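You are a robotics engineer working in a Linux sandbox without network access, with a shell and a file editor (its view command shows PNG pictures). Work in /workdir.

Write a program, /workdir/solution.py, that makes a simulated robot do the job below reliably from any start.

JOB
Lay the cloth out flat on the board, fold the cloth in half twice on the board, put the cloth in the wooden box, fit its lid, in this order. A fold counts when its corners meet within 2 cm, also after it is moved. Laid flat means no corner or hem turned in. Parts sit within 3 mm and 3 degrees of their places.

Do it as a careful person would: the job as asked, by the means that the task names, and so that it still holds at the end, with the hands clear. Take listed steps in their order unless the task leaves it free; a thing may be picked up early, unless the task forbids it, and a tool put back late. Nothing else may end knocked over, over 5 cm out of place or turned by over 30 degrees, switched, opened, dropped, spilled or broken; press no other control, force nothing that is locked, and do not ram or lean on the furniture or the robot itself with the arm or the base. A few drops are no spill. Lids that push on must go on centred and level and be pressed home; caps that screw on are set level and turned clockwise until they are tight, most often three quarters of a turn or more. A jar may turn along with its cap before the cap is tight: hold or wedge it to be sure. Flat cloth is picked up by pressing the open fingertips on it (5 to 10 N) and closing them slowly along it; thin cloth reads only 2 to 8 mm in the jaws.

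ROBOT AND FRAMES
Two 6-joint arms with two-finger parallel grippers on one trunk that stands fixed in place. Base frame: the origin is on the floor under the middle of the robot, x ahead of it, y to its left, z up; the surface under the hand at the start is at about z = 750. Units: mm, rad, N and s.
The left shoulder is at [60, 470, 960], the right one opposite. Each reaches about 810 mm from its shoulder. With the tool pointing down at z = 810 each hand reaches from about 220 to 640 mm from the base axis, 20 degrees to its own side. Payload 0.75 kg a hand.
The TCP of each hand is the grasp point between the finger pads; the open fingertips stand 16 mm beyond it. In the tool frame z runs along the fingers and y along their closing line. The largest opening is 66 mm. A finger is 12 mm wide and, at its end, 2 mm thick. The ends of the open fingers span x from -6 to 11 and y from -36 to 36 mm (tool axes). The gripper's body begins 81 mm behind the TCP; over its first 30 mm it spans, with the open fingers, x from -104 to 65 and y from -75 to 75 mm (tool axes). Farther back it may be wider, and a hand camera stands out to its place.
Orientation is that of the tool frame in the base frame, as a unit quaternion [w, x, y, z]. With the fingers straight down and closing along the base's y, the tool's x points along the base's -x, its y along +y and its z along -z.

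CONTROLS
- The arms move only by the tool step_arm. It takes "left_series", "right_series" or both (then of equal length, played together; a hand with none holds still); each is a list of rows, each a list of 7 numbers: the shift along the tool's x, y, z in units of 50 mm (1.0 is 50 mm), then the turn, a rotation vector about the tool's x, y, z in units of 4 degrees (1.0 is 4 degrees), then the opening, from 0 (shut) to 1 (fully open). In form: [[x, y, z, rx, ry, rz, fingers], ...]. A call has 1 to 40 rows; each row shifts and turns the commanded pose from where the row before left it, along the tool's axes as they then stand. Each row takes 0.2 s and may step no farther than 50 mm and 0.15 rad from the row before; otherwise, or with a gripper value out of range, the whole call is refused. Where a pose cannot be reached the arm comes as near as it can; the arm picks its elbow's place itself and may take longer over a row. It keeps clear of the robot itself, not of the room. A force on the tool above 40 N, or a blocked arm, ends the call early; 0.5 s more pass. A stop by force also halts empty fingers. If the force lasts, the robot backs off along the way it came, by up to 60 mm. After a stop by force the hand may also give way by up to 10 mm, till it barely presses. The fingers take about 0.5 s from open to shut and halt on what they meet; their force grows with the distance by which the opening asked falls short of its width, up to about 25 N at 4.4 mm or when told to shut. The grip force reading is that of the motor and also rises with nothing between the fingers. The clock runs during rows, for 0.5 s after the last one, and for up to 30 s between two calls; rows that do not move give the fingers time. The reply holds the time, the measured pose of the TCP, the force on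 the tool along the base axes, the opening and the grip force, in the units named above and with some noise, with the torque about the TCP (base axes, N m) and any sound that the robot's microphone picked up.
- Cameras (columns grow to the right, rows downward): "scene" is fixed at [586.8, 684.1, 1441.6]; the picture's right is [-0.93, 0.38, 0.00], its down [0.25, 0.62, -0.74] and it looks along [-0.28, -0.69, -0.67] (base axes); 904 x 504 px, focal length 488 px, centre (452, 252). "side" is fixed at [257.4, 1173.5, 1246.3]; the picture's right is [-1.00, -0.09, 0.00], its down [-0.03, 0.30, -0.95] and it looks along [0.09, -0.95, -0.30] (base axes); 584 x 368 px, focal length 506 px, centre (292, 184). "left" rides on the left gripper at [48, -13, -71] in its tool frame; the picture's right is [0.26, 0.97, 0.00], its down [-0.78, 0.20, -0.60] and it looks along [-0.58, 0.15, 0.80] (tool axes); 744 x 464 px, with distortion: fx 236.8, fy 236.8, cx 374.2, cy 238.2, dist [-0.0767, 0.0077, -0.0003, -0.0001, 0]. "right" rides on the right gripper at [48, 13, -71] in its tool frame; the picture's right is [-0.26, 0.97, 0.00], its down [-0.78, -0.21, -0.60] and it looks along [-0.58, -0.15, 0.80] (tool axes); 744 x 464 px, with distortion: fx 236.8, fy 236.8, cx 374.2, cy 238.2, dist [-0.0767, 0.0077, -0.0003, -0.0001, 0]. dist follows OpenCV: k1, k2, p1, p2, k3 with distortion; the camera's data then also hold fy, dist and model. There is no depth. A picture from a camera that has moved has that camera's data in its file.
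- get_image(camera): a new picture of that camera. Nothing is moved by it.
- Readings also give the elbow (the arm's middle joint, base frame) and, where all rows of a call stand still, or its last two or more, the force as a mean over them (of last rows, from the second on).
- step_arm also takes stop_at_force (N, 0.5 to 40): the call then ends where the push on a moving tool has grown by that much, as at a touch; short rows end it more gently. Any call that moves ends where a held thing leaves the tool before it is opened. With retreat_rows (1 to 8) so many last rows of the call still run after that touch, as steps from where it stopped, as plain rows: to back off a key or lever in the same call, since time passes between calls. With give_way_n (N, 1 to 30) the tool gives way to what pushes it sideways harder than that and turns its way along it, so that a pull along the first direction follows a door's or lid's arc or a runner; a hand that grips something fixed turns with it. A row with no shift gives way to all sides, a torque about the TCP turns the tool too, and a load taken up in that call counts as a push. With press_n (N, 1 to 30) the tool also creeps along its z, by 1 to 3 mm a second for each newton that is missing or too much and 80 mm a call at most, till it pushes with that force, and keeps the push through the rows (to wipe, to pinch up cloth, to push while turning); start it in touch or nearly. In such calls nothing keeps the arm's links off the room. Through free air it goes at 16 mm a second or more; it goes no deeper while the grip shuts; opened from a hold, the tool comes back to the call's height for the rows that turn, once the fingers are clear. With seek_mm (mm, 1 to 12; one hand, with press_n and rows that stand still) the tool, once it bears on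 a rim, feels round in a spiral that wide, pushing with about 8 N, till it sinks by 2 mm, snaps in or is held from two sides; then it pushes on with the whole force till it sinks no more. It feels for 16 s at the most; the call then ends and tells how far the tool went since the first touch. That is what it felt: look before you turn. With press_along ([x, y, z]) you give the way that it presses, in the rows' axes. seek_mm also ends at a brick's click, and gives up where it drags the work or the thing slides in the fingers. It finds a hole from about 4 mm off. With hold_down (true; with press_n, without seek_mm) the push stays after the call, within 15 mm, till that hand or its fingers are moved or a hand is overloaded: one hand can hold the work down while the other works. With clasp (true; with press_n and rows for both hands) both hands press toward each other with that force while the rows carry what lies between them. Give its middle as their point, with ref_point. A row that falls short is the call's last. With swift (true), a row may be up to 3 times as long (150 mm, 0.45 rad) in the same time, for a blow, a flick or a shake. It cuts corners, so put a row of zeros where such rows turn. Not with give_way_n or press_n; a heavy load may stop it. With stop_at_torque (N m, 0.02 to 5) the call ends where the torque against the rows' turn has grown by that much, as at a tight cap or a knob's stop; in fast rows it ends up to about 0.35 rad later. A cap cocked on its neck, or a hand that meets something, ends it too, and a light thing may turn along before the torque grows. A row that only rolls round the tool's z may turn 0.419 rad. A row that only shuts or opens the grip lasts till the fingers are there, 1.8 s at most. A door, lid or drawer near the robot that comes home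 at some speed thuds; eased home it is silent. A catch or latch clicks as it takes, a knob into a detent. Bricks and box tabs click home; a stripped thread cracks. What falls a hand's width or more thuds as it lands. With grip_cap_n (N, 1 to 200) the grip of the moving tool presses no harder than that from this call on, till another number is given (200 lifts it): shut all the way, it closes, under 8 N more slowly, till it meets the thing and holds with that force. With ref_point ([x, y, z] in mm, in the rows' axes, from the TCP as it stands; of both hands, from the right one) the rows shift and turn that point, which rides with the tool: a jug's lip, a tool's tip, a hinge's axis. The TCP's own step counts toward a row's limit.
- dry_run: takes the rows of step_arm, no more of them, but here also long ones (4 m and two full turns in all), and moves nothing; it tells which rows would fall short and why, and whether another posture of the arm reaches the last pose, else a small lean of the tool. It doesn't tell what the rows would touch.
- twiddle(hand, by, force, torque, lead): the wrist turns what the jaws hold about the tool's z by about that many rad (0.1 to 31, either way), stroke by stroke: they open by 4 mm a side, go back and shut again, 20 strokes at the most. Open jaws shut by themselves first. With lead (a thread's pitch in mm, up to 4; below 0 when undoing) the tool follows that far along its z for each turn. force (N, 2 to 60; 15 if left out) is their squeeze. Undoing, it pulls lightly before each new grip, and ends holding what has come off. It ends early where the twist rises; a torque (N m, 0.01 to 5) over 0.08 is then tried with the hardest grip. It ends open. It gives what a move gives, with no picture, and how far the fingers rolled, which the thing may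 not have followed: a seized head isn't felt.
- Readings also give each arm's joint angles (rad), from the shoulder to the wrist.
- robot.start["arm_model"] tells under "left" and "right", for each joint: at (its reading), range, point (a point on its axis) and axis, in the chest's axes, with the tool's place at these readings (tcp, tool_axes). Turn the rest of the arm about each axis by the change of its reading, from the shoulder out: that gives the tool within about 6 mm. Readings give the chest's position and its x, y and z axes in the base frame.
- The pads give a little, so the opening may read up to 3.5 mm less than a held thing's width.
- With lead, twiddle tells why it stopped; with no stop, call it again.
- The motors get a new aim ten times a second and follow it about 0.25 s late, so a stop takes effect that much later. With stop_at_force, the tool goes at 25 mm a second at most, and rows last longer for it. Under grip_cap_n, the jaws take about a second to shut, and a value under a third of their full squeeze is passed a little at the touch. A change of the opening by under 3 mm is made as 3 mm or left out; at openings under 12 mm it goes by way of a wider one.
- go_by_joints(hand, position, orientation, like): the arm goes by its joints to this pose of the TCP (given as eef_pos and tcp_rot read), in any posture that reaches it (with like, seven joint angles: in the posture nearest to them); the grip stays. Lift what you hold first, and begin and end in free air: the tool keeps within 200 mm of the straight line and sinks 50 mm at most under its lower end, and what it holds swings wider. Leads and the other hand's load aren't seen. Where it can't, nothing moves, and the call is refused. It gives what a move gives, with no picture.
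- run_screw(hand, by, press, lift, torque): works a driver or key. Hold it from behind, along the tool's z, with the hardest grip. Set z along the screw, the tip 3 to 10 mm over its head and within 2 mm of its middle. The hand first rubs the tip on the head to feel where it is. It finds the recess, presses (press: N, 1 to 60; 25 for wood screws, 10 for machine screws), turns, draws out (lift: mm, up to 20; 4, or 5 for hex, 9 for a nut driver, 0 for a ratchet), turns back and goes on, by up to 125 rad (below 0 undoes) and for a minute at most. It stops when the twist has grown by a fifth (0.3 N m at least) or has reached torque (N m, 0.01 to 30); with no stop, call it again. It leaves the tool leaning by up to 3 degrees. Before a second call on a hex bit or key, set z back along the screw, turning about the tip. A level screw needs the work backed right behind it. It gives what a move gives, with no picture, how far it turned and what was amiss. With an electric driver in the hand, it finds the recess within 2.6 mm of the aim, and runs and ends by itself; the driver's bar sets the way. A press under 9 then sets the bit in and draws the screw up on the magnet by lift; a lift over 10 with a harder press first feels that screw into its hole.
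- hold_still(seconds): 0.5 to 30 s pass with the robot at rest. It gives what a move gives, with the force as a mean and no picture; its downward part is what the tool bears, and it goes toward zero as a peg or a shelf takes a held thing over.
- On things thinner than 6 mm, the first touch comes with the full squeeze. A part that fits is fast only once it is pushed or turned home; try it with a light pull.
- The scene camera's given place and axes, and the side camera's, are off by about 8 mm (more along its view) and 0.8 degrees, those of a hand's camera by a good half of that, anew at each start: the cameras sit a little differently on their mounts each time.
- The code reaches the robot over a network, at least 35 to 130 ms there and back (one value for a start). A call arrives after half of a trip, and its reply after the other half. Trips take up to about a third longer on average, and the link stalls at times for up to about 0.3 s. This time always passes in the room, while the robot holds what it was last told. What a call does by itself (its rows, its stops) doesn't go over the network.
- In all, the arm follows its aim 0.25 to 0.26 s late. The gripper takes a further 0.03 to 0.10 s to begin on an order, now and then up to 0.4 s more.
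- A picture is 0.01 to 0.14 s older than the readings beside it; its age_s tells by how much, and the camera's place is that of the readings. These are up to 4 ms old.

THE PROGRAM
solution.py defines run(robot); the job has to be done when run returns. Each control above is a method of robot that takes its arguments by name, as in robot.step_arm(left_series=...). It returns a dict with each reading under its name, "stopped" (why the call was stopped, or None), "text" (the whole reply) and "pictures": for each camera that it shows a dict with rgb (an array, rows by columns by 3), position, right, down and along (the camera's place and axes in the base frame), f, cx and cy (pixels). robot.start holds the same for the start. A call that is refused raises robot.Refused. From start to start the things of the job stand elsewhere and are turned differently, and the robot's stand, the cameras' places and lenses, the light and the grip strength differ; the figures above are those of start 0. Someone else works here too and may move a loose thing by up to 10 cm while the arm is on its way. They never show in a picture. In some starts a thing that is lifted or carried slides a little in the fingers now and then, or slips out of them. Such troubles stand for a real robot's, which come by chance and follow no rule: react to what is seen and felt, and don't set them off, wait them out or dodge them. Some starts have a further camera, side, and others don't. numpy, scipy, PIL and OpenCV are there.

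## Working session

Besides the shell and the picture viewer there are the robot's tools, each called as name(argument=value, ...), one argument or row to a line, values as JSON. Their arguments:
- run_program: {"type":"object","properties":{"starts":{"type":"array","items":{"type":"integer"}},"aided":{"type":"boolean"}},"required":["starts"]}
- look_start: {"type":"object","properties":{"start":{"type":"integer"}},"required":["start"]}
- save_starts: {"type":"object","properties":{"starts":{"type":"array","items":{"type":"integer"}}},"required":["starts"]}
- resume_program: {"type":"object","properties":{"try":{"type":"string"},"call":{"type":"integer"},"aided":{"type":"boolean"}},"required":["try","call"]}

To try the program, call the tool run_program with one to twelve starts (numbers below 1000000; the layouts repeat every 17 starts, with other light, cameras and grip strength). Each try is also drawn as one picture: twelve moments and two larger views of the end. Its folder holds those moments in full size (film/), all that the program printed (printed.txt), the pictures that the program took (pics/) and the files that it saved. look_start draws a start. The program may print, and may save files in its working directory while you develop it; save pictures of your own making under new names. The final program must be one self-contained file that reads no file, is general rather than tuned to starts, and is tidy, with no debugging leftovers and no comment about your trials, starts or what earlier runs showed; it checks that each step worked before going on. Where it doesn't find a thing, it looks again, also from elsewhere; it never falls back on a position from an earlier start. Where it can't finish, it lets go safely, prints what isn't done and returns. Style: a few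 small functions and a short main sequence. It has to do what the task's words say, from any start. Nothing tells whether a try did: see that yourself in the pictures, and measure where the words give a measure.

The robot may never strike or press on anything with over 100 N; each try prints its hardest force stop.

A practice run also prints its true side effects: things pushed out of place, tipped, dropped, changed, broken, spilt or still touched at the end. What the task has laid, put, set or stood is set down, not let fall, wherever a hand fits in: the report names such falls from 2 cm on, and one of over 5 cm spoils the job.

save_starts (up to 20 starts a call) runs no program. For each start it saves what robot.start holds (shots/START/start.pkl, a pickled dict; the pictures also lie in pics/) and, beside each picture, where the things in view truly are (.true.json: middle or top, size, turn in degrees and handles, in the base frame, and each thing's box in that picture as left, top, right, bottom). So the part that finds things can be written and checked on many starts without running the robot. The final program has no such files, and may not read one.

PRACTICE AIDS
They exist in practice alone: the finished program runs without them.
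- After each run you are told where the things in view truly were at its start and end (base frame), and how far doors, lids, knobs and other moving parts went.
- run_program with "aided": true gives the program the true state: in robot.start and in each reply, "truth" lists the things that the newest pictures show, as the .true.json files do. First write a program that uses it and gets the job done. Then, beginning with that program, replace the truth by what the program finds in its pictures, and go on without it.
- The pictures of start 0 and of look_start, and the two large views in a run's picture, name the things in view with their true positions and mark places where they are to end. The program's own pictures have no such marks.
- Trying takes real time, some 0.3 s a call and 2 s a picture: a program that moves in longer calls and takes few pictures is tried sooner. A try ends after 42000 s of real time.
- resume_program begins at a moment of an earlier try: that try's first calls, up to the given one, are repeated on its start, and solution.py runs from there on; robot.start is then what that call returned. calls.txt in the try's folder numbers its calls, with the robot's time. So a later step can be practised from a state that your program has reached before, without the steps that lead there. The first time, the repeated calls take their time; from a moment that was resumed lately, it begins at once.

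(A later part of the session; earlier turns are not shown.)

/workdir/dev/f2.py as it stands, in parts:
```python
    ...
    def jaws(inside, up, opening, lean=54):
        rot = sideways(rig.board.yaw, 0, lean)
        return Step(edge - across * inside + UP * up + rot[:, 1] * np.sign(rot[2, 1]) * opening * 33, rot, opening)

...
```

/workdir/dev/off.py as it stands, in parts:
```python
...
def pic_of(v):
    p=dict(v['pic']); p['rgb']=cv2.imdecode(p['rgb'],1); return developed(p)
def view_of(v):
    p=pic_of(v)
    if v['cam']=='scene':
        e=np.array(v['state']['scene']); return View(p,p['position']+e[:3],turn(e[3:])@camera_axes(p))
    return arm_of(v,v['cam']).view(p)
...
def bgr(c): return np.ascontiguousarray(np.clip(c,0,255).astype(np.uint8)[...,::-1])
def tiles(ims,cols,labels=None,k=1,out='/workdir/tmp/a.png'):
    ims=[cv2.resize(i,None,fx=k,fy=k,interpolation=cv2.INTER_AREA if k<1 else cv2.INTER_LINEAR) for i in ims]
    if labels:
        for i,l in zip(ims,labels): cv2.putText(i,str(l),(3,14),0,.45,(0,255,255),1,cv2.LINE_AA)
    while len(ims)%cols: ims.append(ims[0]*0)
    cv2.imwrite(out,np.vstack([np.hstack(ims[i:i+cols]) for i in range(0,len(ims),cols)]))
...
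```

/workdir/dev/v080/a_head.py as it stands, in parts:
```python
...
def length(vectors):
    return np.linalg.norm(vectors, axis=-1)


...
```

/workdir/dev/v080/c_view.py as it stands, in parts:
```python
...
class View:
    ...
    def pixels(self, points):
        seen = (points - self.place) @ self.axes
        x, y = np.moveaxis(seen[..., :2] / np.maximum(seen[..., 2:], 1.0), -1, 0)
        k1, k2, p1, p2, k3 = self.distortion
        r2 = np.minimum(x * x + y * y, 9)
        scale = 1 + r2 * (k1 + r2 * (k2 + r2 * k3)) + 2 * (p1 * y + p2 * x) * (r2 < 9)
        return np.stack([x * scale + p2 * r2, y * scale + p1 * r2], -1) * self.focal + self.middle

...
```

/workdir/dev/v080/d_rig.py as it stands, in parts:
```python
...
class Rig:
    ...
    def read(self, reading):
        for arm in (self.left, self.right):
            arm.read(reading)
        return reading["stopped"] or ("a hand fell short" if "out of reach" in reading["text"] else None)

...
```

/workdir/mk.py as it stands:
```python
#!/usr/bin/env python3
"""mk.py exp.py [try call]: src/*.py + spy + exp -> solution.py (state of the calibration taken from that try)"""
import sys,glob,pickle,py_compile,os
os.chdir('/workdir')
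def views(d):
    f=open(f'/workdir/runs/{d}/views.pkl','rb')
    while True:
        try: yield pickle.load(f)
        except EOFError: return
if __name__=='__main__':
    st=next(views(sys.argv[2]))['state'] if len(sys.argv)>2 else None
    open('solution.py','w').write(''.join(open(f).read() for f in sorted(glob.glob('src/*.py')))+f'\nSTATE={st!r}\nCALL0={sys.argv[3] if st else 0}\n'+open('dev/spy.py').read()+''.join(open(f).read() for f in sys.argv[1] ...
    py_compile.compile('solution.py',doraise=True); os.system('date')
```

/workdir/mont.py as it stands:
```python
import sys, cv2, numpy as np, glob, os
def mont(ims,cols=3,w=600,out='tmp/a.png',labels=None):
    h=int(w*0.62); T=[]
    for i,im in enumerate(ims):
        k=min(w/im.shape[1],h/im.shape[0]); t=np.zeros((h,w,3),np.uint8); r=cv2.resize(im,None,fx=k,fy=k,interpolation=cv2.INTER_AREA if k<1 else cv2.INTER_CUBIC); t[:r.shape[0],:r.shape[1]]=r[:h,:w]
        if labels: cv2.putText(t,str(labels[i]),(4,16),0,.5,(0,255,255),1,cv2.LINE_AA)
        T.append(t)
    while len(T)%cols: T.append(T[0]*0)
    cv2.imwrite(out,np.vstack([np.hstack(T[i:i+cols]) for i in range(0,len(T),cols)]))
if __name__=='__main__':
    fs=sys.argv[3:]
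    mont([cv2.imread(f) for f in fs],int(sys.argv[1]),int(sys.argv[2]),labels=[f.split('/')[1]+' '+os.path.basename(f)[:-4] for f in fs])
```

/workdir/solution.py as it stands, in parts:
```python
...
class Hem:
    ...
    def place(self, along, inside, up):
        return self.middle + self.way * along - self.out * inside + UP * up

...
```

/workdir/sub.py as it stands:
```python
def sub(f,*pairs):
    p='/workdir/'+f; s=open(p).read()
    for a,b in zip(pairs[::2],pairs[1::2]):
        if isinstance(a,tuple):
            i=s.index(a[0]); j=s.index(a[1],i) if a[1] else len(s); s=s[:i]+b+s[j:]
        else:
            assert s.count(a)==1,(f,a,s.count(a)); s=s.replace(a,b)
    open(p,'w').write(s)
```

```bash
cd /workdir && cat src/g_fold.py src/h_box.py src/i_main.py; echo ------; cat dev/f2.py dev/e32.py; cat dev/spy.py
```

```text
# ---------------------------------------------------------------- folding

def take_edge(rig, cloth, out, bite, insets, lean, opening, force):
    """Pinch both ends of the far (out 1) or the near (out -1) edge, a finger of each hand beside the cloth."""
    way, across, _ = turn(UP * cloth.frame(rig.board.yaw)[1]).T
    holds = {}
    for arm, inset in zip(rig.arms, insets):
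        side = across * arm.side
        tip = cloth.corner(way * out, side) - way * out * bite - side * inset
        holds[arm] = arm.level_step(tip, bearing(-side), opening, least=lean)
    if not all(holds.values()):
        raise Trouble("the edge of the cloth is out of reach")
    pressed = pinch(rig, holds, force)
    rig.robot.both(('pinched', [pressed[arm].tip - holds[arm].tip for arm in holds]))
    return holds, {arm: (pressed[arm].tip - hold.tip) * (X + Y) for arm, hold in holds.items()}, way, across


def lower_corner(rig, arm, way):
    """The near corner of the cloth's lower half, as the camera of the hand that carries the upper half sees it."""
    side = np.cross(UP, way) * arm.side
    part = Cloth([rig.look(arm)], arm.goal.tip - way * 118, rig.board, 100)
    if part.share < .01:
        raise Trouble("the lower half of the cloth is not in view")
    SAY('lower', part.corner(-way, side))
    return part.corner(-way, side)


def first_fold(rig, cloth):
    """Hang the cloth by its near hem, lay its lower half down and bring the hem back over that."""
    hem = hem_holds(rig, [corner for corner in cloth.square_corners() if np.cos(corner.inward) > 0])
    if not hem:
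        raise Trouble("the near hem is out of reach")
    middle, way = take_hem(rig, *hem, work_place(rig)), heading(rig.board.yaw)
    looking_back = {arm: Step(step.tip, step.rot @ turn(Y * 35 * DEG)) for arm, step in middle.items()}
    rig.carry(shifted(middle, UP * 324 - way * 160))
    rig.carry(*(shifted(middle, way * ahead + UP * up) for ahead, up in (
        (-145, 284), (-60, 250), (20, 200), (90, 140), (150, 75), (110, 85), (60, 92))),
              shifted(looking_back, UP * 72), speed=130)
    left, right = (lower_corner(rig, arm, way) for arm in rig.arms)
    share = length(middle[rig.left].tip - middle[rig.right].tip) / length(left - right)
    ends = {arm: Step(mix(right, left, .5 + arm.side * share / 2) + way * 16, step.rot) for arm, step in middle.items()}
    rig.carry(*(shifted(ends, way * short + UP * up) for short, up in ((24, 42), (0, 22))), speed=60)
    rig.robot.both('laid')
    release_hem(rig, ends)
    rig.robot.both('open')


def crease(rig, cloth):
    """Press the first fold flat, so that its two layers keep together."""
    way, across, _ = turn(UP * cloth.frame(rig.board.yaw)[1]).T
    near, far = (cloth.corner(way * out, across) - across * 6 for out in (-1, 1))
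    rig.park([rig.right])
    rig.move({rig.left: [rig.left.step_to(mix(near, far, share) + UP * up, pointing(bearing(-across), 15 * DEG), 1.0)
                         for share in (.135, .237, .446, .554, .763, .865) for up in (45, 15, -9, -9, 45)]}, 150)


def second_fold(rig, cloth):
    """Carry the far end of the strip over to its near end, and smooth the corners down."""
    holds, drift, way, across = take_edge(rig, cloth, 1, 18, (20, 14), 30, .72, 12)
    rig.carry(*(shifted(holds, UP * up - way * back) for back, up in ((30, 35), (72, 75), (127, 90), (185, 65))),
              speed=120)
    end = lower_corner(rig, rig.right, way) + across * 14 + drift[rig.right] * (Y - X)
    ends = shifted(holds, end - holds[rig.right].tip)
    rig.carry(shifted(ends, way * 46 + UP * 28), speed=120)
    rig.robot.both('laid')
    rig.grip(holds, 1.0)
    rig.carry(shifted(ends, way * 46 + UP * 70))
    rig.robot.both('open')
    rig.grip(holds, .1)
    rig.carry(*(shifted(ends, way * short + UP * up) for short, up in (
        (75, 70), (75, 13), (30, 11), (-12, 8), (-12, 35), (10, 35), (10, 14))), speed=60)
    rig.robot.both('stroked')
    rig.press(holds, 6, [.1] * 8)


# ---------------------------------------------------------------- box and lid

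def spot_wood(view, board):
    """The rough places of the box and of the lid, which is the one with a dark knob."""
    def free(points):
        return np.all([off_centre(square, points) > size / 2 for square, size in zip(squares, (BOARD, BOX))], 0)

    def knob(square):
        red = view.colours(view.pixels(ground(square.centre + UP * 20, 0, 40, 2)))[..., 0]
        return ndimage.black_tophat(ndimage.uniform_filter(red, 5), 25)[10:-10, 10:-10].max() / np.median(red)

    squares = [board]
    for _ in range(2):
        squares.append(find_square(view, place_on(board, 40, -380, LID_HEIGHT - BOARD_HEIGHT), 380, BOX, free)[1])
    box, lid = sorted(squares[1:], key=knob)
    return Square(box.centre + UP * (BOX_HEIGHT - LID_HEIGHT), box.yaw), lid


def fit_slab(views, rough, height, spread, least):
    """The top of the box or the lid, fitted to at least so many points of its outline in these views."""
    def square(x):
        return Square(rough.centre + x[:3] * (spread, spread, 2), wrap(rough.yaw, QUARTER) + x[3] * 5 * DEG)

    x, agreeing = fit_outlines(lambda x: [(view, *slab_outline(square(x), BOX, height, view.place)) for view in views],
                               4, (45, 25, 10, 4))
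    SAY('fit', x.round(1), agreeing, square(x).centre, round(square(x).yaw / DEG, 1))
    if agreeing < least:
        raise Trouble("the box or its lid is not where it was seen")
    return square(x)


def measure(rig, rough, height):
    """Look down at the box or the lid with the hand turned three ways. Gives its top."""
    arm, views = rig.right, []
    for yaw in (60, 0, -60):
        rig.move({arm: [rig.rise(arm), arm.step_to(rough.centre, pointing(yaw * DEG), 1.0, 230), Step()]})
        views.append(rig.look(arm))
    return fit_slab(views, rough, height, 25, 70)


def find_box_and_lid(rig):
    """Spot both with the scene camera, or else with the hand's, and measure them from nearby."""
    rig.park(rig.arms)
    for left in (None, -380, -480, -280):
        if left:
            rig.move({rig.right: [rig.right.step_to(place_on(rig.board, 40, left), pointing(QUARTER), 1.0, 380)]})
        box, lid = spot_wood(rig.look(rig.right) if left else rig.scene(), rig.board)
        try:
            return measure(rig, box, BOX_HEIGHT), measure(rig, lid, LID_PLATE)
        except Trouble as trouble:
            print(trouble)
    raise Trouble("the box and its lid are not in view")


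def stow(rig, cloth, box):
    """Hang the folded cloth by its four corners and lay it into the box. Gives the box."""
    arm, yaw = rig.right, cloth.frame(rig.board.yaw)[1] + QUARTER / 2
    holds = {arm: arm.level_step(cloth.outer_corners(rig.board.yaw)[2] + heading(yaw) * 25, yaw, 1.0)}
    pinch(rig, holds, 6)
    rig.robot.both('pinched')
    rig.carry(shifted(holds, heading(yaw) * 20 + UP * 100), shifted(holds, heading(yaw) * 100 + UP * 250), speed=100)

    def above_floor(across, up):
        tip = place_on(box, across, across, up - BOX_DEPTH)
        return {arm: Step(tip, turn(UP * wrap(box.yaw + QUARTER / 2 - yaw)) @ holds[arm].rot)}

    rig.carry(above_floor(70, 255), speed=150)
    box = fit_slab([rig.look(arm), rig.scene()], box, BOX_HEIGHT, 25, 15)
    rig.carry(*(above_floor(*point) for point in ((40, 190), (-10, 115), (-60, 40), (-62, 16))), speed=80)
    rig.robot.both('in')
    rig.grip(holds, .4)
    rig.carry(above_floor(-62, 80))
    return box


def put_lid_on(rig, box, lid):
    """Take the lid by its knob, see how it sits in the hand, and press it into the box. Gives its rise."""
    arm, outward = rig.right, bearing(lid.centre - rig.right.shoulder)
    hold = arm.level_step(lid.centre, outward + wrap(lid.yaw + QUARTER / 2 - outward, QUARTER), 1.0, 40)
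    if not hold:
        raise Trouble("the lid is out of reach")
    rig.move({arm: [arm.step_to(hold.tip + UP * up, hold.rot, 1.0) for up in (130, 60)]})
    if length(fit_slab([rig.look(arm)], lid, LID_PLATE, 25, 8).centre - lid.centre) > 7:
        raise Trouble("the lid has moved")
    rig.carry({arm: Step(hold.tip + UP * 9, hold.rot)}, speed=100)
    rig.press({arm: hold}, 3, [1.0] * 6 + [.8, .6, .5, .42, .34, 0.0, 0.0], grip_cap_n=200)
    rig.robot.both('gripped')
    if abs(arm.width - KNOB) > 4:
        raise Trouble("the fingers missed the knob")
    gripped = arm.goal.tip
    rig.carry({arm: Step(hold.tip + UP * 90, hold.rot)}, speed=100)
    tip, rot = arm.pose()
    held = fit_slab([rig.look(arm)], Square(lid.centre + tip - gripped, lid.yaw), LID_PLATE, 3, 0)
    swing = turn(UP * wrap(box.yaw - held.yaw, QUARTER))
    home = {arm: Step(box.centre + UP * LID_PLATE + swing @ (tip - held.centre), swing @ rot)}
    rig.carry(shifted(home, UP * 55), speed=120)
    rig.carry(shifted(home, UP * 14), speed=60)
    rig.press(home, 15, [0.0] * 12)
    SAY('pressed', arm.goal.tip[2] - gripped[2])
    if arm.goal.tip[2] - gripped[2] > BOX_HEIGHT - LID_PLATE + 4:
        rig.press(home, 15, [0.0] * 5, seek_mm=6)
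    rig.robot.both(('sought', arm.goal.tip - home[arm].tip, arm.goal.tip[2] - gripped[2]))
    rise = arm.goal.tip[2] - gripped[2]
    rig.grip(home, 1.0)
    return rise


# ---------------------------------------------------------------- the job

def check_fold(rig, place, sizes):
    """Look at the folded cloth and make sure that it has these sizes."""
    cloth = find_cloth(rig, place)
    SAY('check', cloth.frame(rig.board.yaw)[0][:2].round(), cloth.frame(rig.board.yaw)[2].round(), round(cloth.share, 2))
    if max(sizes) < CLOTH: rig.robot.inspect(cloth)
    if abs(cloth.frame(rig.board.yaw)[2] - sizes).max() > 25:
        raise Trouble("the fold is not true")
    return cloth


def fold_twice(rig, cloth):
    """Fold the flat cloth to a strip, turn that to point away from the robot and fold it again."""
    first_fold(rig, cloth)
    cloth = check_fold(rig, work_place(rig), (CLOTH / 2, CLOTH))
    place = work_place(rig, 38, 115) - X * 28
    for _ in range(3):
        middle, yaw, sizes = cloth.frame(0)
        slide_cloth(rig, Square(middle, yaw + QUARTER * (sizes[0] > sizes[1])), Square(place, QUARTER))
        cloth = check_fold(rig, place, (CLOTH, CLOTH / 2))
        if (abs(cloth.frame(0)[0] - place) < (10, 30, 10)).all():
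            break
    crease(rig, cloth)
    second_fold(rig, check_fold(rig, place, (CLOTH, CLOTH / 2)))
    return check_fold(rig, place - X * 65, (CLOTH / 2, CLOTH / 2))


def pack_cloth(rig):
    for _ in range(2):
        with recovering(rig):
            cloth = fold_twice(rig, spread(rig))
            if _ == 0 and rig.robot.t < 600: continue
            return stow(rig, cloth, find_box_and_lid(rig)[0])
    raise Trouble("the cloth could not be folded and put away")


def close_box(rig):
    for _ in range(2):
        with recovering(rig):
            box, lid = find_box_and_lid(rig)
            rise = put_lid_on(rig, box, lid)
            return measure(rig, Square(box.centre + UP * LID_PLATE, box.yaw), BOX_HEIGHT + LID_PLATE)
    raise Trouble("the lid is not on")


def main(rig):
    calibrate(rig)
    pack_cloth(rig)
    close_box(rig)
    rig.park(rig.arms)
------
def crease(rig, cloth):
    """Press the first fold flat, so that its two layers keep together."""
    near, far = cloth.outer_corners(0)[2:] + Y * 6
    rot = pointing(bearing(far - near) + QUARTER, 15 * DEG)
    rig.park([rig.left])
    rig.move({rig.right: [rig.right.step_to(mix(near, far, share) + UP * up, rot, 1.0)
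                          for share in (.135, .237, .446, .554, .763, .865) for up in (45, 15, -9, -9, 45)]}, 150)


def nudge(rig, arm, rot, shift):
    """Slide a hand that presses on the cloth, till it has got there."""
    goal = arm.pose()[0] + shift
    for _ in range(4):
        left = (goal - arm.pose()[0]) * (X + Y)
        SAY('nudge', left)
        if left @ shift < 1.5 * length(shift):
            break
        rows = int(length(left) / 10) + 3
        rig.press({arm: Step(rot=rot)}, 5, [1.0] * rows, {arm: left / rows})


def sideways(yaw, roll=0, lean=54):
    """The left hand pointing across yaw, one finger above the other, and rolled forward by so many degrees."""
    return pointing(yaw - QUARTER, lean * DEG) @ turn(-UP * (90 + roll) * DEG)


def take_corners(rig, cloth):
    """Push the strip's near corners out over the left edge of the board, and take them by their faces."""
    def jaws(inside, up, opening, lean=54):
        rot = sideways(rig.board.yaw, 0, lean)
        return Step(edge - across * inside + UP * up + rot[:, 1] * np.sign(rot[2, 1]) * opening * 33, rot, opening)

    (left, right), (way, across, _) = rig.arms, turn(UP * rig.board.yaw).T
    hem = cloth.outer_corners(0)[1] + way * 30
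    edge = hem + across * (BOARD / 2 - (hem - rig.board.centre) @ across)
    hold = right.level_step(hem + way * 22 - across * 80, bearing(across), 1.0, 30, 30)
    rig.move({right: [Step(hold.tip + UP * up, hold.rot, 1.0) for up in (60, 25, 10)], left: [jaws(-50, 70, 1.0)]}, 150)
    rig.press({right: hold}, 5, [1.0] * 8)
    SAY('over', (hem - edge) @ across)
    nudge(rig, right, hold.rot, edge + across * 14 - hem)
    rig.move({left: [jaws(-32, up, 1.0, 58) for up in (20, -2)]}, 100)
    rig.press({left: left.goal}, 2, [1.0] * 6)
    rig.robot.both(('down', left.pose()[0] - jaws(0, -6, 1.0, 58).tip), [left])
    rig.press({left: left.goal}, 2, [1.0] * 7, {left: -across * 5})
    rig.robot.both(('at edge', left.pose()[0] - jaws(0, -6, 1.0, 58).tip), [left])
    rig.move({left: [jaws(-4, 10, 1.0, 58), jaws(6, 14, .9, 57)]}, 50)
    rig.robot.both(('up',), [left])
    rig.move({left: [jaws(26, 12, .6), jaws(26, 14, .15)]}, 50)
    rig.move({left: [Step(opening=0.0), Step(), Step()]}, grip_cap_n=10)
    rig.robot.both(('gripped', left.width, left.squeeze), [left])
    rig.move({right: [rig.rise(right)]})


def second_fold(rig, cloth):
    """Carry the near end of the strip over to its far end."""
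    (left, right), (way, across, _) = rig.arms, turn(UP * cloth.frame(0)[1]).T
    take_corners(rig, cloth)
    tip, rot = left.pose()
    rig.move({right: [lookout(right, tip - across * 30, .55), Step()]})
    view = rig.look(right)
    cloth = Cloth([view], tip, rig.board, 170)
    ray = cloth.cells[(cloth.cells @ (across - way)).argmax()] - view.place
    held = (view.place + ray * ((tip - view.place) @ rot[:, 1]) / (ray @ rot[:, 1]) - tip) @ rot
    corner = cloth.corner(-way, -across)
    C = rig.robot.corners() + rig.board.centre - rig.robot.T['board']['top']
    SAY('crease corner', corner, 'held', held, ((C[length(C - tip) < 120] - tip) @ rot).round().tolist())
    hold = right.level_step(corner + way * 18 + across * 20, bearing(across), .72, 20, 30)
    pinch(rig, {right: hold}, 10, {right: 2 * way})
    rig.robot.both('pinched')
    span = (right.goal.tip - tip) @ across

    def over(place, up, roll):
        return {right: Step(place + UP * (up + roll / 12) + across * span - way * roll / 9, hold.rot),
                left: Step(place + UP * up, sideways(bearing(way), roll, 54 + 24 * np.sin(roll * DEG) ** 2))}

    start = tip - UP * 14
    rig.carry(*(over(start + way * ahead, up, roll) for ahead, up, roll in ((10, 55, 25), (20, 105, 55), (30, 140, 85))), speed=120)
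    rig.robot.both('top')
    lower = Cloth([rig.look(right)], start + way * 200, rig.board, 150).corner(way, across)
    SAY('lower', lower)
    end = lower - held[0] * way + held[2] * across
    rig.carry(*(over(end - way * short, up, roll) for short, up, roll in (
        (90, 110, 115), (45, 75, 150), (20, 45, 175), (6, 20, 180))), speed=100)
    rig.robot.both('laid')
    rig.grip([right], 1.0)
    at = right.goal.tip - UP * 35
    rig.move({right: [right.step_to(at + way * ahead + UP * up, hold.rot, opening) for ahead, up, opening in (
        (0, 70, 1), (-30, 70, .1), (-30, 19, .1), (16, 18, .1), (50, 16, .1), (30, 60, .1))]}, 80)
    rig.robot.both('stroked')
    end = over(end, 15, 180)[left]
    rig.move({left: [end]}, 40)
    rig.robot.both(('end', left.pose()[0], end.tip), [left])
    rig.move({left: [Step(end.tip + UP * 4 - across * 3, end.rot, .2), Step(), Step()]}, grip_cap_n=200)
    rig.move({left: [left.step_to(end.tip + across * out + UP * up, end.rot) for out, up in ((25, 2), (65, 0), (75, 60))]}, 60)
    rig.robot.both('out')
P={}
def run(robot):
    spy=Spy(robot); rig=attach(spy,Rig(spy))
    try:
        cloth=find_cloth(rig,work_place(rig)); spy.say('start')
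        m,yaw,sz=cloth.frame(0); goal=work_place(rig,45,0)+heading(rig.board.yaw+QUARTER)*125-X*10
        if sz[1]>sz[0]:
            slide_cloth(rig,Square(m,yaw),Square(goal,rig.board.yaw-QUARTER)); cloth=find_cloth(rig,goal); spy.say('slid',goal,cloth.frame(0))
            crease(rig,cloth); cloth=find_cloth(rig,goal)
        second_fold(rig,cloth)
        cloth=find_cloth(rig,goal); spy.say('end',cloth.frame(0))
    except Exception: import traceback; spy.say(traceback.format_exc()[-300:])
    print(' '*3000)
import pickle, time, sys
np.set_printoptions(precision=1, suppress=True, linewidth=220)
class Spy:
    """dev wrapper: logs each call"""
    def __init__(s,robot):
        s.r=robot; s.Refused=robot.Refused; s.start=dict(robot.start); s.T={}; s.n=CALL0; s.t0=time.time(); s.rig=None; s.log=open('log.txt','w'); s.pk=open('views.pkl','wb'); s.t=0; s.marks={}
        s.start['pictures']=dict(s.start.get('pictures',{})); s.note(s.start)
        for h in ('left','right'):
            if h not in s.start['pictures']: s.start['pictures'][h]=s.get_image(camera=h)['pictures'][h]
    def note(s,r):
        for t in r.get('truth',[]): s.T[t['name']]=t
    def where(s):
        f=sys._getframe(2); o=[]
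        while f and f.f_code.co_name!='run':
            if f.f_code.co_name not in('move','picture','<listcomp>','<dictcomp>','call','main','pack_cloth','fold_twice','close_box'): o.append(f.f_code.co_name)
            f=f.f_back
        return '/'.join(o[::-1])
    def cloth(s):
        t=s.T.get('cloth'); return f"{np.array(t['own_corners']).astype(int).tolist()} open={t['lies_open']} top={t['top_z']}" if t else ''
    def corners(s): return np.array(s.T['cloth']['own_corners'])
    def state(s):
        g=s.rig; return dict(err={a.name:a.error.tolist() for a in (g.left,g.right)},mount={a.name:[m.tolist() for m in a.mount] for a in (g.left,g.right)},scene=g.scene_error.tolist(),board=g.board and [g.board.centre.tolist(),float(g.board.yaw)],arms=[a.name for a in g.arms])
    def get_image(s,camera):
        r=s.r.get_image(camera=camera); s.n+=1; s.note(r); w=s.where(); print(s.n,'pic',camera,w,file=s.log,flush=True)
        if s.rig and s.rig.board:
            p=dict(r['pictures'][camera]); p['rgb']=cv2.imencode('.jpg',p['rgb'],[1,97,cv2.IMWRITE_JPEG_SAMPLING_FACTOR,cv2.IMWRITE_JPEG_SAMPLING_FACTOR_444])[1]
            pickle.dump(dict(n=s.n,cam=camera,where=w,pic=p,q={a.name:a.joints for a in (s.rig.left,s.rig.right)},w={a.name:a.width for a in (s.rig.left,s.rig.right)},T=dict(s.T),state=s.state()),s.pk); s.pk.flush()
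        return r
    def __getattr__(s,name):
        def call(**k):
            r=getattr(s.r,name)(**k); s.n+=1; s.note(r); s.t=r.get('time_s',s.t); o=f"{s.n} {name if name!='step_arm' else ''} {s.where()} t={s.t} {r.get('stopped') or ''}"
            for a in (s.rig.left,s.rig.right):
                if (a.name+'_series' in k or k.get('hand')==a.name) and name!='dry_run':
                    a.read(r); o+=f"\n     {a.name[0]} {a.pose()[0]} e={a.pose()[0]-a.goal.tip} F={r[a.name+'_force']} w={a.width} g={a.squeeze} lean={np.arcsin(-a.pose()[1][2,0])/DEG:.0f} tilt={np.arcsin(a.pose()[1][2,1])/DEG:.1f} face={wrap(bearing(a.pose()[1][:,1])-QUARTER)/DEG:.0f}"
            x=[l for l in r.get('text','').split('\n') if l.strip() and not l.startswith(('left_','right_','time_s','chest','truth','stopped','left joints','right joints','stops so'))]
            if x: o+='\n     TEXT '+' | '.join(x)[:300]
            d=s.gap()
            if d<45: o+=f'\n     NEAR {d:.0f}'
            c=s.cloth()
            if c!=s.marks.get('c'): o+='\n     cloth '+c; s.marks['c']=c
            for x in r:
                if 'sound' in x or 'heard' in x: o+=f'\n     {x} {r[x]}'
            print(o,file=s.log,flush=True); return r
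        return call
    def gap(s):
        P=[]
        for a in (s.rig.left,s.rig.right):
            t,R=a.pose(); w=t-R[:,2]*HAND; e=a.shoulder+turn(UP*a.joints[0])@turn(Y*a.joints[1])@UPPER_ARM
            P.append(np.vstack([t+Arm.BODY@R.T,np.linspace(t,w,6),np.linspace(w,e,8)]))
        return length(P[0][:,None]-P[1]).min()
    def nearest(s,p):
        c=s.corners()+s.rig.board.centre-s.T['board']['top']; return (p-c[length(c-p).argmin()]).round()
    def both(s,tag,only=None):
        A=only or [a for a in s.rig.arms if a.pose()[0][1]<500]
        for a in A: s.rig.look(a)
        if only: return s.say(*tag)
        s.rig.scene(); s.say(tag,[(a.width,a.pose()[0].round()) for a in A])
    def inspect(s,cloth):
        rig=s.rig; mid,yaw,size=cloth.frame(rig.board.yaw); C=cloth.outer_corners(rig.board.yaw)
        def over(arm,p,face,H=230):
            rot=pointing(face,-4*DEG); return arm.step_to(p+UP*H-rot@arm.mount[0],rot,1.0)
        def shots(P):
            rig.park([a for a in rig.arms if a not in P]); rig.move({a:[p,Step()] for a,p in P.items()}); [rig.look(a) for a in P]
        with suppress(Trouble):
            if size.min()>250:
                for l,r in ((0,3),(1,2)): shots({rig.left:over(rig.left,C[l],yaw-QUARTER),rig.right:over(rig.right,C[r],yaw+QUARTER)})
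            elif size[1]>250: shots({rig.left:over(rig.left,C[1],yaw-QUARTER),rig.right:over(rig.right,C[2],yaw+QUARTER)})
            elif size[0]>250:
                for k in (2,3): shots({rig.right:over(rig.right,C[k],yaw+QUARTER)})
            else:
                shots({rig.right:rig.right.step_to(C[3]-heading(yaw+1.3)*25+UP*35,pointing(yaw+1.3,40*DEG),1.0)})
    def say(s,*a):
        print(f'#{s.n} t={s.t} real={time.time()-s.t0:.0f}',*a,s.cloth(),flush=True); print('##',*a,file=s.log,flush=True)
def attach(spy,rig):
    spy.rig=rig; globals()["SAY"]=spy.say
    if STATE and spy.start['time_s']>0:
        for a in (rig.left,rig.right):
            a.error=np.array(STATE['err'][a.name]); a.mount=tuple(np.array(m) for m in STATE['mount'][a.name]); a.goal=Step(*a.pose()); a.opening=0.0 if a.squeeze>2 else min(1.,a.width/66)
        rig.scene_error=np.array(STATE['scene']); rig.board=Square(np.array(STATE['board'][0]),STATE['board'][1]); rig.arms=[a for a in rig.arms if a.name in STATE['arms']]
    return rig
```

```bash
cd /workdir && ./mk.py dev/f2.py+dev/e32.py 080_start11 143 && tail -5 solution.py
```

```text
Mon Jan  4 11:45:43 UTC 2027
            crease(rig,cloth); cloth=find_cloth(rig,goal)
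        second_fold(rig,cloth)
        cloth=find_cloth(rig,goal); spy.say('end',cloth.frame(0))
    except Exception: import traceback; spy.say(traceback.format_exc()[-300:])
    print(' '*3000)
```

resume_program(
  try="080_start11",
  call=143,
  aided=true,
)

```text
start 11: the program ran to its end; ended at 423 s after 74 calls; force stops 0; side effects: none; picture: runs/088_start11/film.png
truly, at the start (base frame, mm): cloth middle [427.0, 307.0, 763.0], its own corners [[422.0, 394.0, 749.0], [361.0, 345.0, 761.0], [510.0, 234.0, 749.0], [477.0, 372.0, 751.0]], 25% lying open; board top [431.0, -74.0, 754.0], turned -92.0 degrees; cloth box top [329.0, -421.0, 754.0], turned -92.0 degrees; wooden lid middle [579.0, -428.0, 770.0], turned -96.0 degrees; wooden box middle [329.0, -421.0, 770.0], turned -92.0 degrees; sage jar middle [790.0, -243.0, 795.0], turned -90.0 degrees; cassia jar middle [806.0, -330.0, 803.0], turned -111.0 degrees; orris jar middle [802.0, -429.0, 786.0], turned -104.0 degrees
truly, at the end (base frame, mm): cloth middle [435.0, 56.0, 760.0], its own corners [[509.0, 129.0, 765.0], [395.0, 24.0, 770.0], [515.0, 130.0, 760.0], [512.0, 134.0, 760.0]], 27% lying open; board top [431.0, -74.0, 754.0], turned -92.0 degrees; cloth box top [329.0, -421.0, 754.0], turned -92.0 degrees; wooden lid middle [579.0, -428.0, 770.0], turned -96.0 degrees
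```

```bash
cd /workdir && ./pt; cat tmp/v8.py
```

```text
#149 start [[338,-184,759],[339,-186,758],[359,130,759],[352,121,759]] open=0.5 top=774.0
#160 slid [411.9 50.2 754.3] [409.7,65.8,756.3],-0.031239811693011044,[327.8,156.7] [[261,147,756],[261,137,755],[573,137,759],[569,140,759]] open=0.49 top=773.0
#168 over 9.083167061606783 [[264,151,757],[264,141,755],[574,137,758],[570,141,759]] open=0.51 top=768.0
#168 nudge [0.2 4.9 0. ] [[264,151,757],[264,141,755],[574,137,758],[570,141,759]] open=0.51 top=768.0
#169 nudge [-1.5 1.4 -0. ] [[266,155,757],[265,145,755],[574,137,758],[571,141,759]] open=0.5 top=769.0
#172 down [ 4. 30.5 0.7] [[266,155,757],[265,145,755],[574,137,758],[571,141,759]] open=0.5 top=769.0
#174 at edge [ 3.7 -1. 1.3] [[265,154,757],[266,146,755],[574,137,758],[571,141,759]] open=0.5 top=768.0
#177 up [[272,147,784],[267,146,761],[574,137,758],[571,141,759]] open=0.5 top=784.0
#180 gripped 1.9 11.4 [[273,118,776],[267,146,761],[574,137,758],[571,141,759]] open=0.49 top=781.0
#184 crease corner [252.7 -1.4 756.3] held [ 22.8 0. -13.1] [[17.0,1.0,-5.0],[24.0,29.0,-18.0]] [[273,118,776],[267,146,761],[574,137,758],[571,141,759]] open=0.5 top=781.0
#191 pinched [1.9,[290,112,774],9.7,[289,25,757]] [[273,118,776],[265,141,763],[574,137,758],[571,141,759]] open=0.47 top=781.0
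#196 top [1.9,[322,110,904],8.6,[306,23,905]] [[322,112,920],[292,19,821],[516,131,759],[512,134,760]] open=0.34 top=926.0
#197 lower [513.2 127.5 756.3] [[322,112,920],[291,19,821],[516,131,759],[512,134,760]] open=0.34 top=926.0
#201 laid [1.9,[484,116,779],8.6,[461,29,793]] [[502,121,781],[392,25,770],[515,130,759],[511,134,759]] open=0.27 top=813.0
#206 stroked [1.9,[484,116,779],6.2,[490,27,817]] [[502,121,781],[393,24,769],[515,130,759],[511,134,759]] open=0.26 top=801.0
#208 end [490.8 115.3 772.6] [490. 115.2 771.3] [[508,121,775],[394,24,769],[515,130,759],[511,134,759]] open=0.26 top=796.0
#213 out [13.0,[492,192,831],6.2,[490,27,817]] [[509,129,765],[395,24,770],[515,130,760],[512,134,760]] open=0.27 top=785.0
#217 end [433.5,53.2,756.3],0.08454376321451716,[173.9,162.3] [[509,129,765],[395,24,770],[515,130,760],[512,134,760]] open=0.27 top=785.0
l144 l148 r149 l159 r160 l165 r166 l172 l174 l177 l180 r184 l189 r190 s191 l194 r195 s196 r197 l199 r200 s201 l204 r205 s206 l208 l211 r212 s213 l216 r217 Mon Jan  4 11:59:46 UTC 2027
"""v8.py dir n1,n2.. [x0 y0 x1 y1] [k] [cols]"""
exec(open('/workdir/dev/off.py').read())
N=[int(x) for x in sys.argv[2].split(',')] if ',' in sys.argv[2] else range(*map(int,sys.argv[2].split('-')))
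x0,y0,x1,y1=map(int,sys.argv[3:7]) if len(sys.argv)>6 else (0,0,744,464)
V=[v for v in mk.views(sys.argv[1]) if v['n'] in N]
def crop(v):
    if v['cam']!='scene': return bgr(pic_of(v)['rgb'][y0:y1,x0:x1])
    c=view_of(v).pixels(np.array(v['T']['cloth']['centre'])); return cv2.resize(bgr(cv2.getRectSubPix(pic_of(v)['rgb'],(int(260*(x1-x0)/(y1-y0)),260),tuple(c))),(x1-x0,y1-y0))
tiles([crop(v) for v in V],int(sys.argv[8]) if len(sys.argv)>8 else len(V),[f"{v['cam'][0]}{v['n']}" for v in V],float(sys.argv[7]) if len(sys.argv)>7 else 1)
```

```bash
cd /workdir && python3 tmp/v8.py runs/088_start11 172,174,177,180,184,195 150 100 600 464 1 3
```

```text
Traceback (most recent call last):
  File "/workdir/tmp/v8.py", line 5, in <module>
    V=[v for v in mk.views(sys.argv[1]) if v['n'] in N]
                  ~~~~~~~~^^^^^^^^^^^^^
  File "/workdir/mk.py", line 6, in views
    f=open(f'/workdir/runs/{d}/views.pkl','rb')
FileNotFoundError: [Errno 2] No such file or directory: '/workdir/runs/runs/088_start11/views.pkl'
```

View /workdir/tmp/a.png

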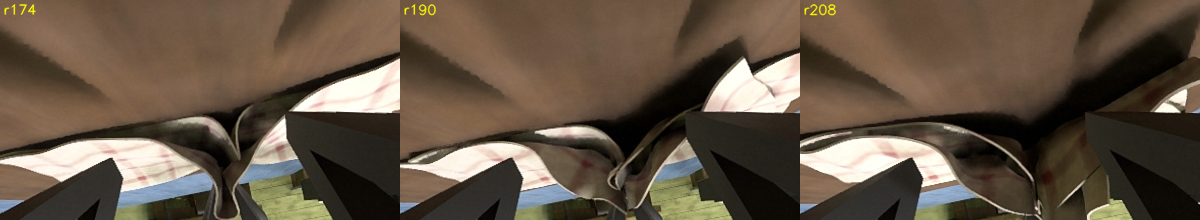

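```bash
cd /workdir && python3 tmp/v8.py 088_start11 172,174,177,180,184,195 150 100 600 464 1 3
```

```text
(no output)
```

View /workdir/tmp/a.png

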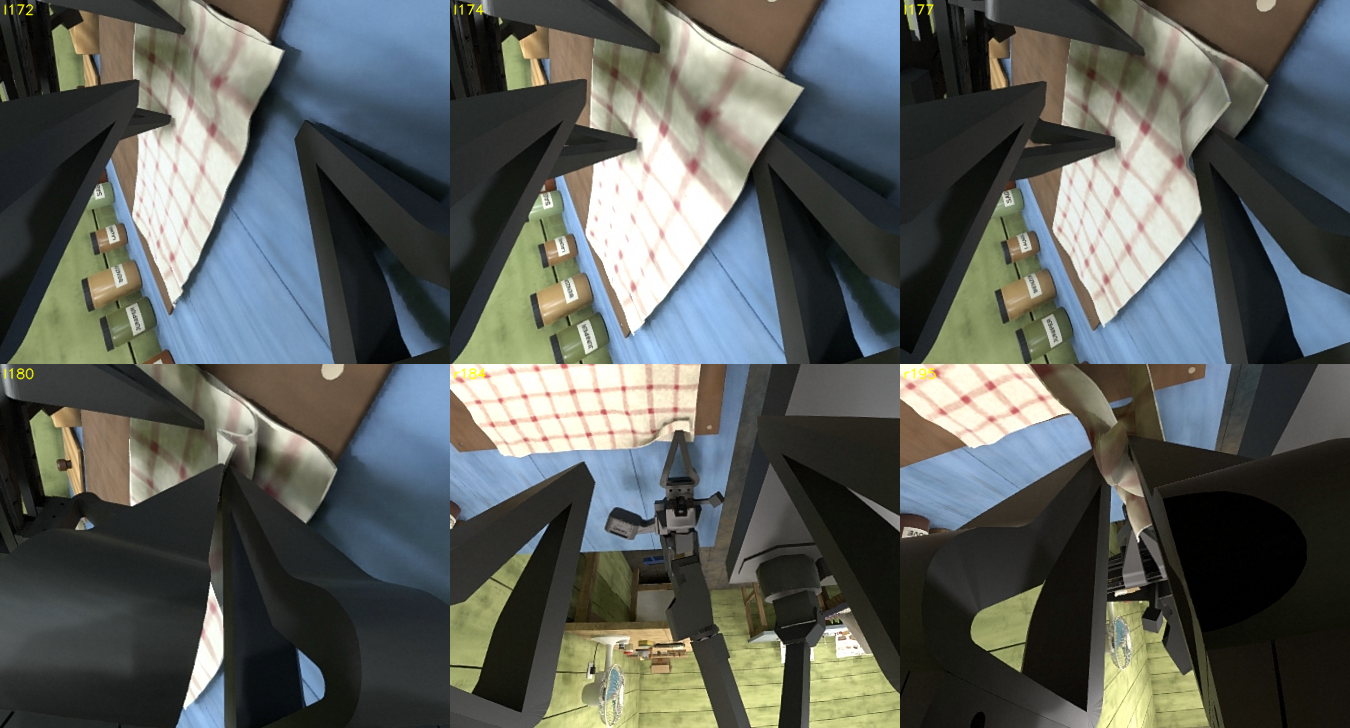

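```bash
cd /workdir
python3 - <<'E'
from sub import sub
sub('dev/f2.py','edge + across * 14 - hem','edge + across * 23 - hem',
 'jaws(-32, up, 1.0, 58) for up','jaws(-38, up, 1.0, 60) for up',
 '[1.0] * 7, {left: -across * 5}','[1.0] * 8, {left: -across * 5}',
 '[jaws(-4, 10, 1.0, 58), jaws(6, 14, .9, 57)]','[jaws(0, 4, 1.0, 60), jaws(1, 10, .9, 60)]',
 '[jaws(26, 12, .6), jaws(26, 14, .15)]','[jaws(2, 12, .6, 57), jaws(3, 14, .15)]',
 "jaws(0, -6, 1.0, 58).tip), [left])\n    rig.press","jaws(0, -6, 1.0, 60).tip), [left])\n    rig.press",
 "jaws(0, -6, 1.0, 58).tip","jaws(0, -6, 1.0, 60).tip")
E
./mk.py dev/f2.py+dev/e32.py 088_start11 164
```

```text
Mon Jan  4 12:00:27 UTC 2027
```

resume_program(
  try="088_start11",
  call=164,
  aided=true,
)

```text
start 11: the program ran to its end; ended at 428 s after 59 calls; force stops 0; side effects: none; picture: runs/089_start11/film.png
truly, at the start (base frame, mm): cloth middle [427.0, 307.0, 763.0], its own corners [[422.0, 394.0, 749.0], [361.0, 345.0, 761.0], [510.0, 234.0, 749.0], [477.0, 372.0, 751.0]], 25% lying open; board top [431.0, -74.0, 754.0], turned -92.0 degrees; cloth box top [329.0, -421.0, 754.0], turned -92.0 degrees; wooden lid middle [579.0, -428.0, 770.0], turned -96.0 degrees; wooden box middle [329.0, -421.0, 770.0], turned -92.0 degrees; sage jar middle [790.0, -243.0, 795.0], turned -90.0 degrees; cassia jar middle [806.0, -330.0, 803.0], turned -111.0 degrees; orris jar middle [802.0, -429.0, 786.0], turned -104.0 degrees
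truly, at the end (base frame, mm): cloth middle [447.0, 66.0, 759.0], its own corners [[516.0, 152.0, 751.0], [520.0, 145.0, 759.0], [520.0, 134.0, 756.0], [518.0, 138.0, 757.0]], 27% lying open; board top [431.0, -74.0, 754.0], turned -92.0 degrees; cloth box top [329.0, -421.0, 754.0], turned -92.0 degrees; wooden lid middle [579.0, -428.0, 770.0], turned -96.0 degrees
```

```bash
cd /workdir && ./pt
```

```text
#171 start [[263,149,757],[263,139,755],[574,137,758],[570,141,759]] open=0.49 top=768.0
#173 over 7.06359090955678 [[265,152,757],[264,142,755],[574,137,758],[570,141,759]] open=0.51 top=769.0
#173 nudge [ 0.6 15.9 0. ] [[265,152,757],[264,142,755],[574,137,758],[570,141,759]] open=0.51 top=769.0
#174 nudge [-4.9 2.1 0. ] [[272,168,754],[272,158,753],[579,137,758],[576,140,759]] open=0.49 top=769.0
#175 nudge [-4.1 0.4 0. ] [[272,169,754],[272,159,753],[579,137,758],[576,140,759]] open=0.49 top=769.0
#178 down [ 5.2 36.8 0.2] [[272,169,754],[272,159,753],[579,137,758],[577,140,759]] open=0.49 top=769.0
#180 at edge [ 6.7 -0.9 2.2] [[273,168,764],[273,159,760],[579,137,758],[577,140,759]] open=0.49 top=769.0
#183 up [[275,164,784],[275,157,778],[580,137,758],[577,140,759]] open=0.49 top=784.0
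#186 gripped 2.7 10.6 [[280,159,792],[279,154,784],[580,137,758],[577,140,759]] open=0.49 top=792.0
#190 crease corner [257.1 13.1 756.3] held [ 17. -0. -13.2] [[14.0,-1.0,-29.0],[15.0,3.0,-21.0]] [[280,159,792],[279,154,784],[580,137,758],[577,140,759]] open=0.49 top=792.0
#197 pinched [2.7,[293,134,775],8.6,[292,42,757]] [[280,160,792],[279,154,784],[580,137,758],[577,140,759]] open=0.46 top=792.0
#202 top [2.7,[325,132,905],4.3,[312,41,907]] [[328,160,923],[324,149,924],[522,133,759],[519,137,759]] open=0.33 top=930.0
#203 lower [517.6 135.3 756.3] [[328,160,923],[324,149,924],[522,133,759],[519,137,759]] open=0.33 top=930.0
#207 laid [3.0,[491,116,779],4.3,[470,32,791]] [[503,141,793],[511,133,788],[519,134,759],[516,137,759]] open=0.25 top=812.0
#212 stroked [2.7,[495,121,778],7.3,[504,29,819]] [[507,147,792],[515,138,789],[519,134,759],[516,138,759]] open=0.26 top=792.0
#214 end [502.3 120.8 772.5] [500.5 122.2 771.3] [[514,146,787],[522,137,784],[519,134,759],[517,138,760]] open=0.26 top=787.0
#219 out [12.7,[501,199,831],7.3,[504,29,821]] [[516,152,751],[520,145,759],[520,134,756],[518,138,757]] open=0.27 top=777.0
#223 end [449.7,64.2,756.3],0.047583106992987664,[163. ,165.7] [[516,152,751],[520,145,759],[520,134,756],[518,138,757]] open=0.27 top=777.0
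l165 r166 l170 r171 l178 l180 l183 l186 r190 l195 r196 s197 l200 r201 s202 r203 l205 r206 s207 l210 r211 s212 l214 l217 r218 s219 l222 r223 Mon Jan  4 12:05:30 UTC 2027
```

```bash
cd /workdir && python3 tmp/v8.py 089_start11 178,180,183,186,214,217,219,222,223 150 60 600 400 .9 3
```

```text
(no output)
```

View /workdir/tmp/a.png

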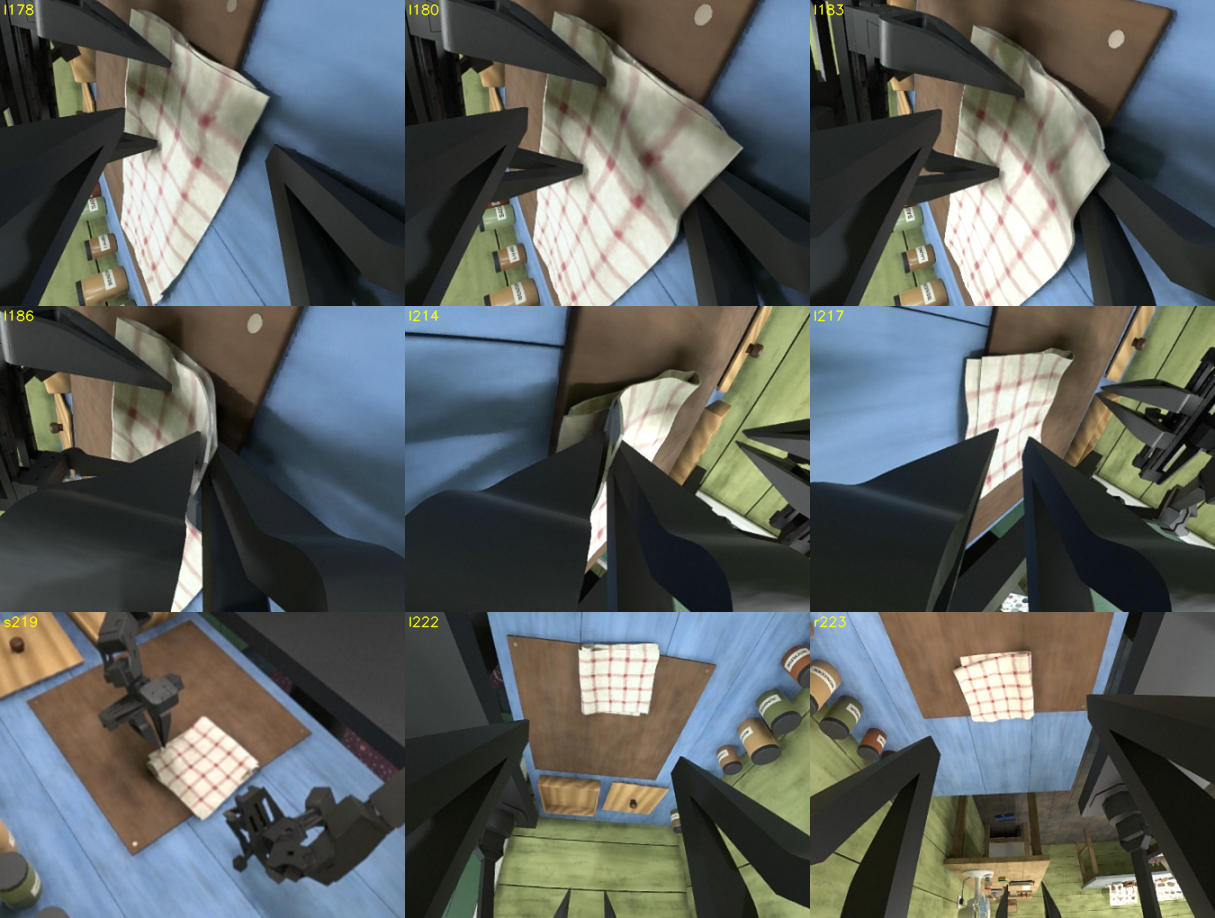

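```bash
cd /workdir; cat dev/off.py | head -40; cat > tmp/q1.py <<'E'
"""q1.py dir n:x,y,z ... [half px] : zoom on a 3D point"""
exec(open('/workdir/dev/off.py').read())
out=[];lab=[];half=45
for a in sys.argv[1:]:
    if ':' not in a:
        if a.isdigit(): half=int(a)
        else: V={v['n']:v for v in mk.views(a)}
        continue
    n,p=a.split(':'); v=V[int(n)]; w=view_of(v); p=np.array(eval(p),float); c=w.pixels(p); h=int(half*w.focal[0]/length(p-w.place))
    out.append(cv2.resize(bgr(cv2.getRectSubPix(pic_of(v)['rgb'],(2*h,2*h),tuple(c))),(300,300),interpolation=cv2.INTER_CUBIC)); lab.append(v['cam'][0]+n)
tiles(out,min(len(out),5),lab,1)
E
python3 tmp/q1.py 089_start11 60 190:290,140,780 196:290,40,760 206:470,32,790 211:500,0,760 219:510,0,760 222:510,0,760 223:510,0,760 203:520,135,760 206:500,130,780 211:505,130,780
```

```text
"""offline helpers: load src + rebuild views"""
import sys,glob,pickle; sys.path.insert(0,'/workdir')
import mk
from mont import mont
exec(''.join(open(f).read() for f in sorted(glob.glob('/workdir/src/*.py'))))
np.set_printoptions(precision=1,suppress=True,linewidth=200)
def arm_of(v,name):
    a=Arm.__new__(Arm); a.name=name; a.side=1 if name=='left' else -1; a.shoulder=np.array([60.,470*a.side,960]); s=v['state']
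    a.error=np.array(s['err'][name]); a.mount=tuple(np.array(m) for m in s['mount'][name]); a.joints=v['q'][name]; a.width=v['w'][name]; return a
def pic_of(v):
    p=dict(v['pic']); p['rgb']=cv2.imdecode(p['rgb'],1); return developed(p)
def view_of(v):
    p=pic_of(v)
    if v['cam']=='scene':
        e=np.array(v['state']['scene']); return View(p,p['position']+e[:3],turn(e[3:])@camera_axes(p))
    return arm_of(v,v['cam']).view(p)
def board_of(v): b=v['state']['board']; return Square(np.array(b[0]),b[1])
def corners_of(v):
    T=v['T']; return np.array(T['cloth']['own_corners'])+board_of(v).centre-np.array(T['board']['top'])
def bgr(c): return np.ascontiguousarray(np.clip(c,0,255).astype(np.uint8)[...,::-1])
def tiles(ims,cols,labels=None,k=1,out='/workdir/tmp/a.png'):
    ims=[cv2.resize(i,None,fx=k,fy=k,interpolation=cv2.INTER_AREA if k<1 else cv2.INTER_LINEAR) for i in ims]
    if labels:
        for i,l in zip(ims,labels): cv2.putText(i,str(l),(3,14),0,.45,(0,255,255),1,cv2.LINE_AA)
    while len(ims)%cols: ims.append(ims[0]*0)
    cv2.imwrite(out,np.vstack([np.hstack(ims[i:i+cols]) for i in range(0,len(ims),cols)]))
def top(v,half=190,pitch=.8,cen=None,mark=True):
    V=view_of(v); c=corners_of(v); B=board_of(v)
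    if cen is None: cen=np.array(v['T']['cloth']['centre'])+B.centre-v['T']['board']['top']; cen[2]=B.centre[2]+2
    im=bgr(V.colours(V.pixels(ground(cen,0,half,pitch))))
    for i,p in enumerate(c):
        q=((p-cen)[:2]+half)/pitch
        if mark: cv2.circle(im,(int(q[1]),int(q[0])),2,(255,0,0),-1); cv2.putText(im,str(i),(int(q[1])+3,int(q[0])-3),0,.4,(0,200,0),1)
    return im
def show(C,v,half=220,p=1.2):
    B=board_of(v); cen=C.cells.mean(0); im=top(v,half,p,cen); f=lambda x:tuple(int(k) for k in (((x-cen)[:2]+half)/p)[::-1])
    for x in C.points[C.mask&~ndimage.binary_erosion(C.mask)]: cv2.circle(im,f(x),0,(0,255,0),-1)
    for c in C.tips()[:7]: cv2.line(im,f(c.place),f(c.place+heading(c.inward)*25),(0,0,255),1); cv2.putText(im,f'{c.chance:.2f}'[1:],f(c.place+heading(c.inward)*25),0,.45,(0,0,0),2)
    return im
def surveys(d):
```

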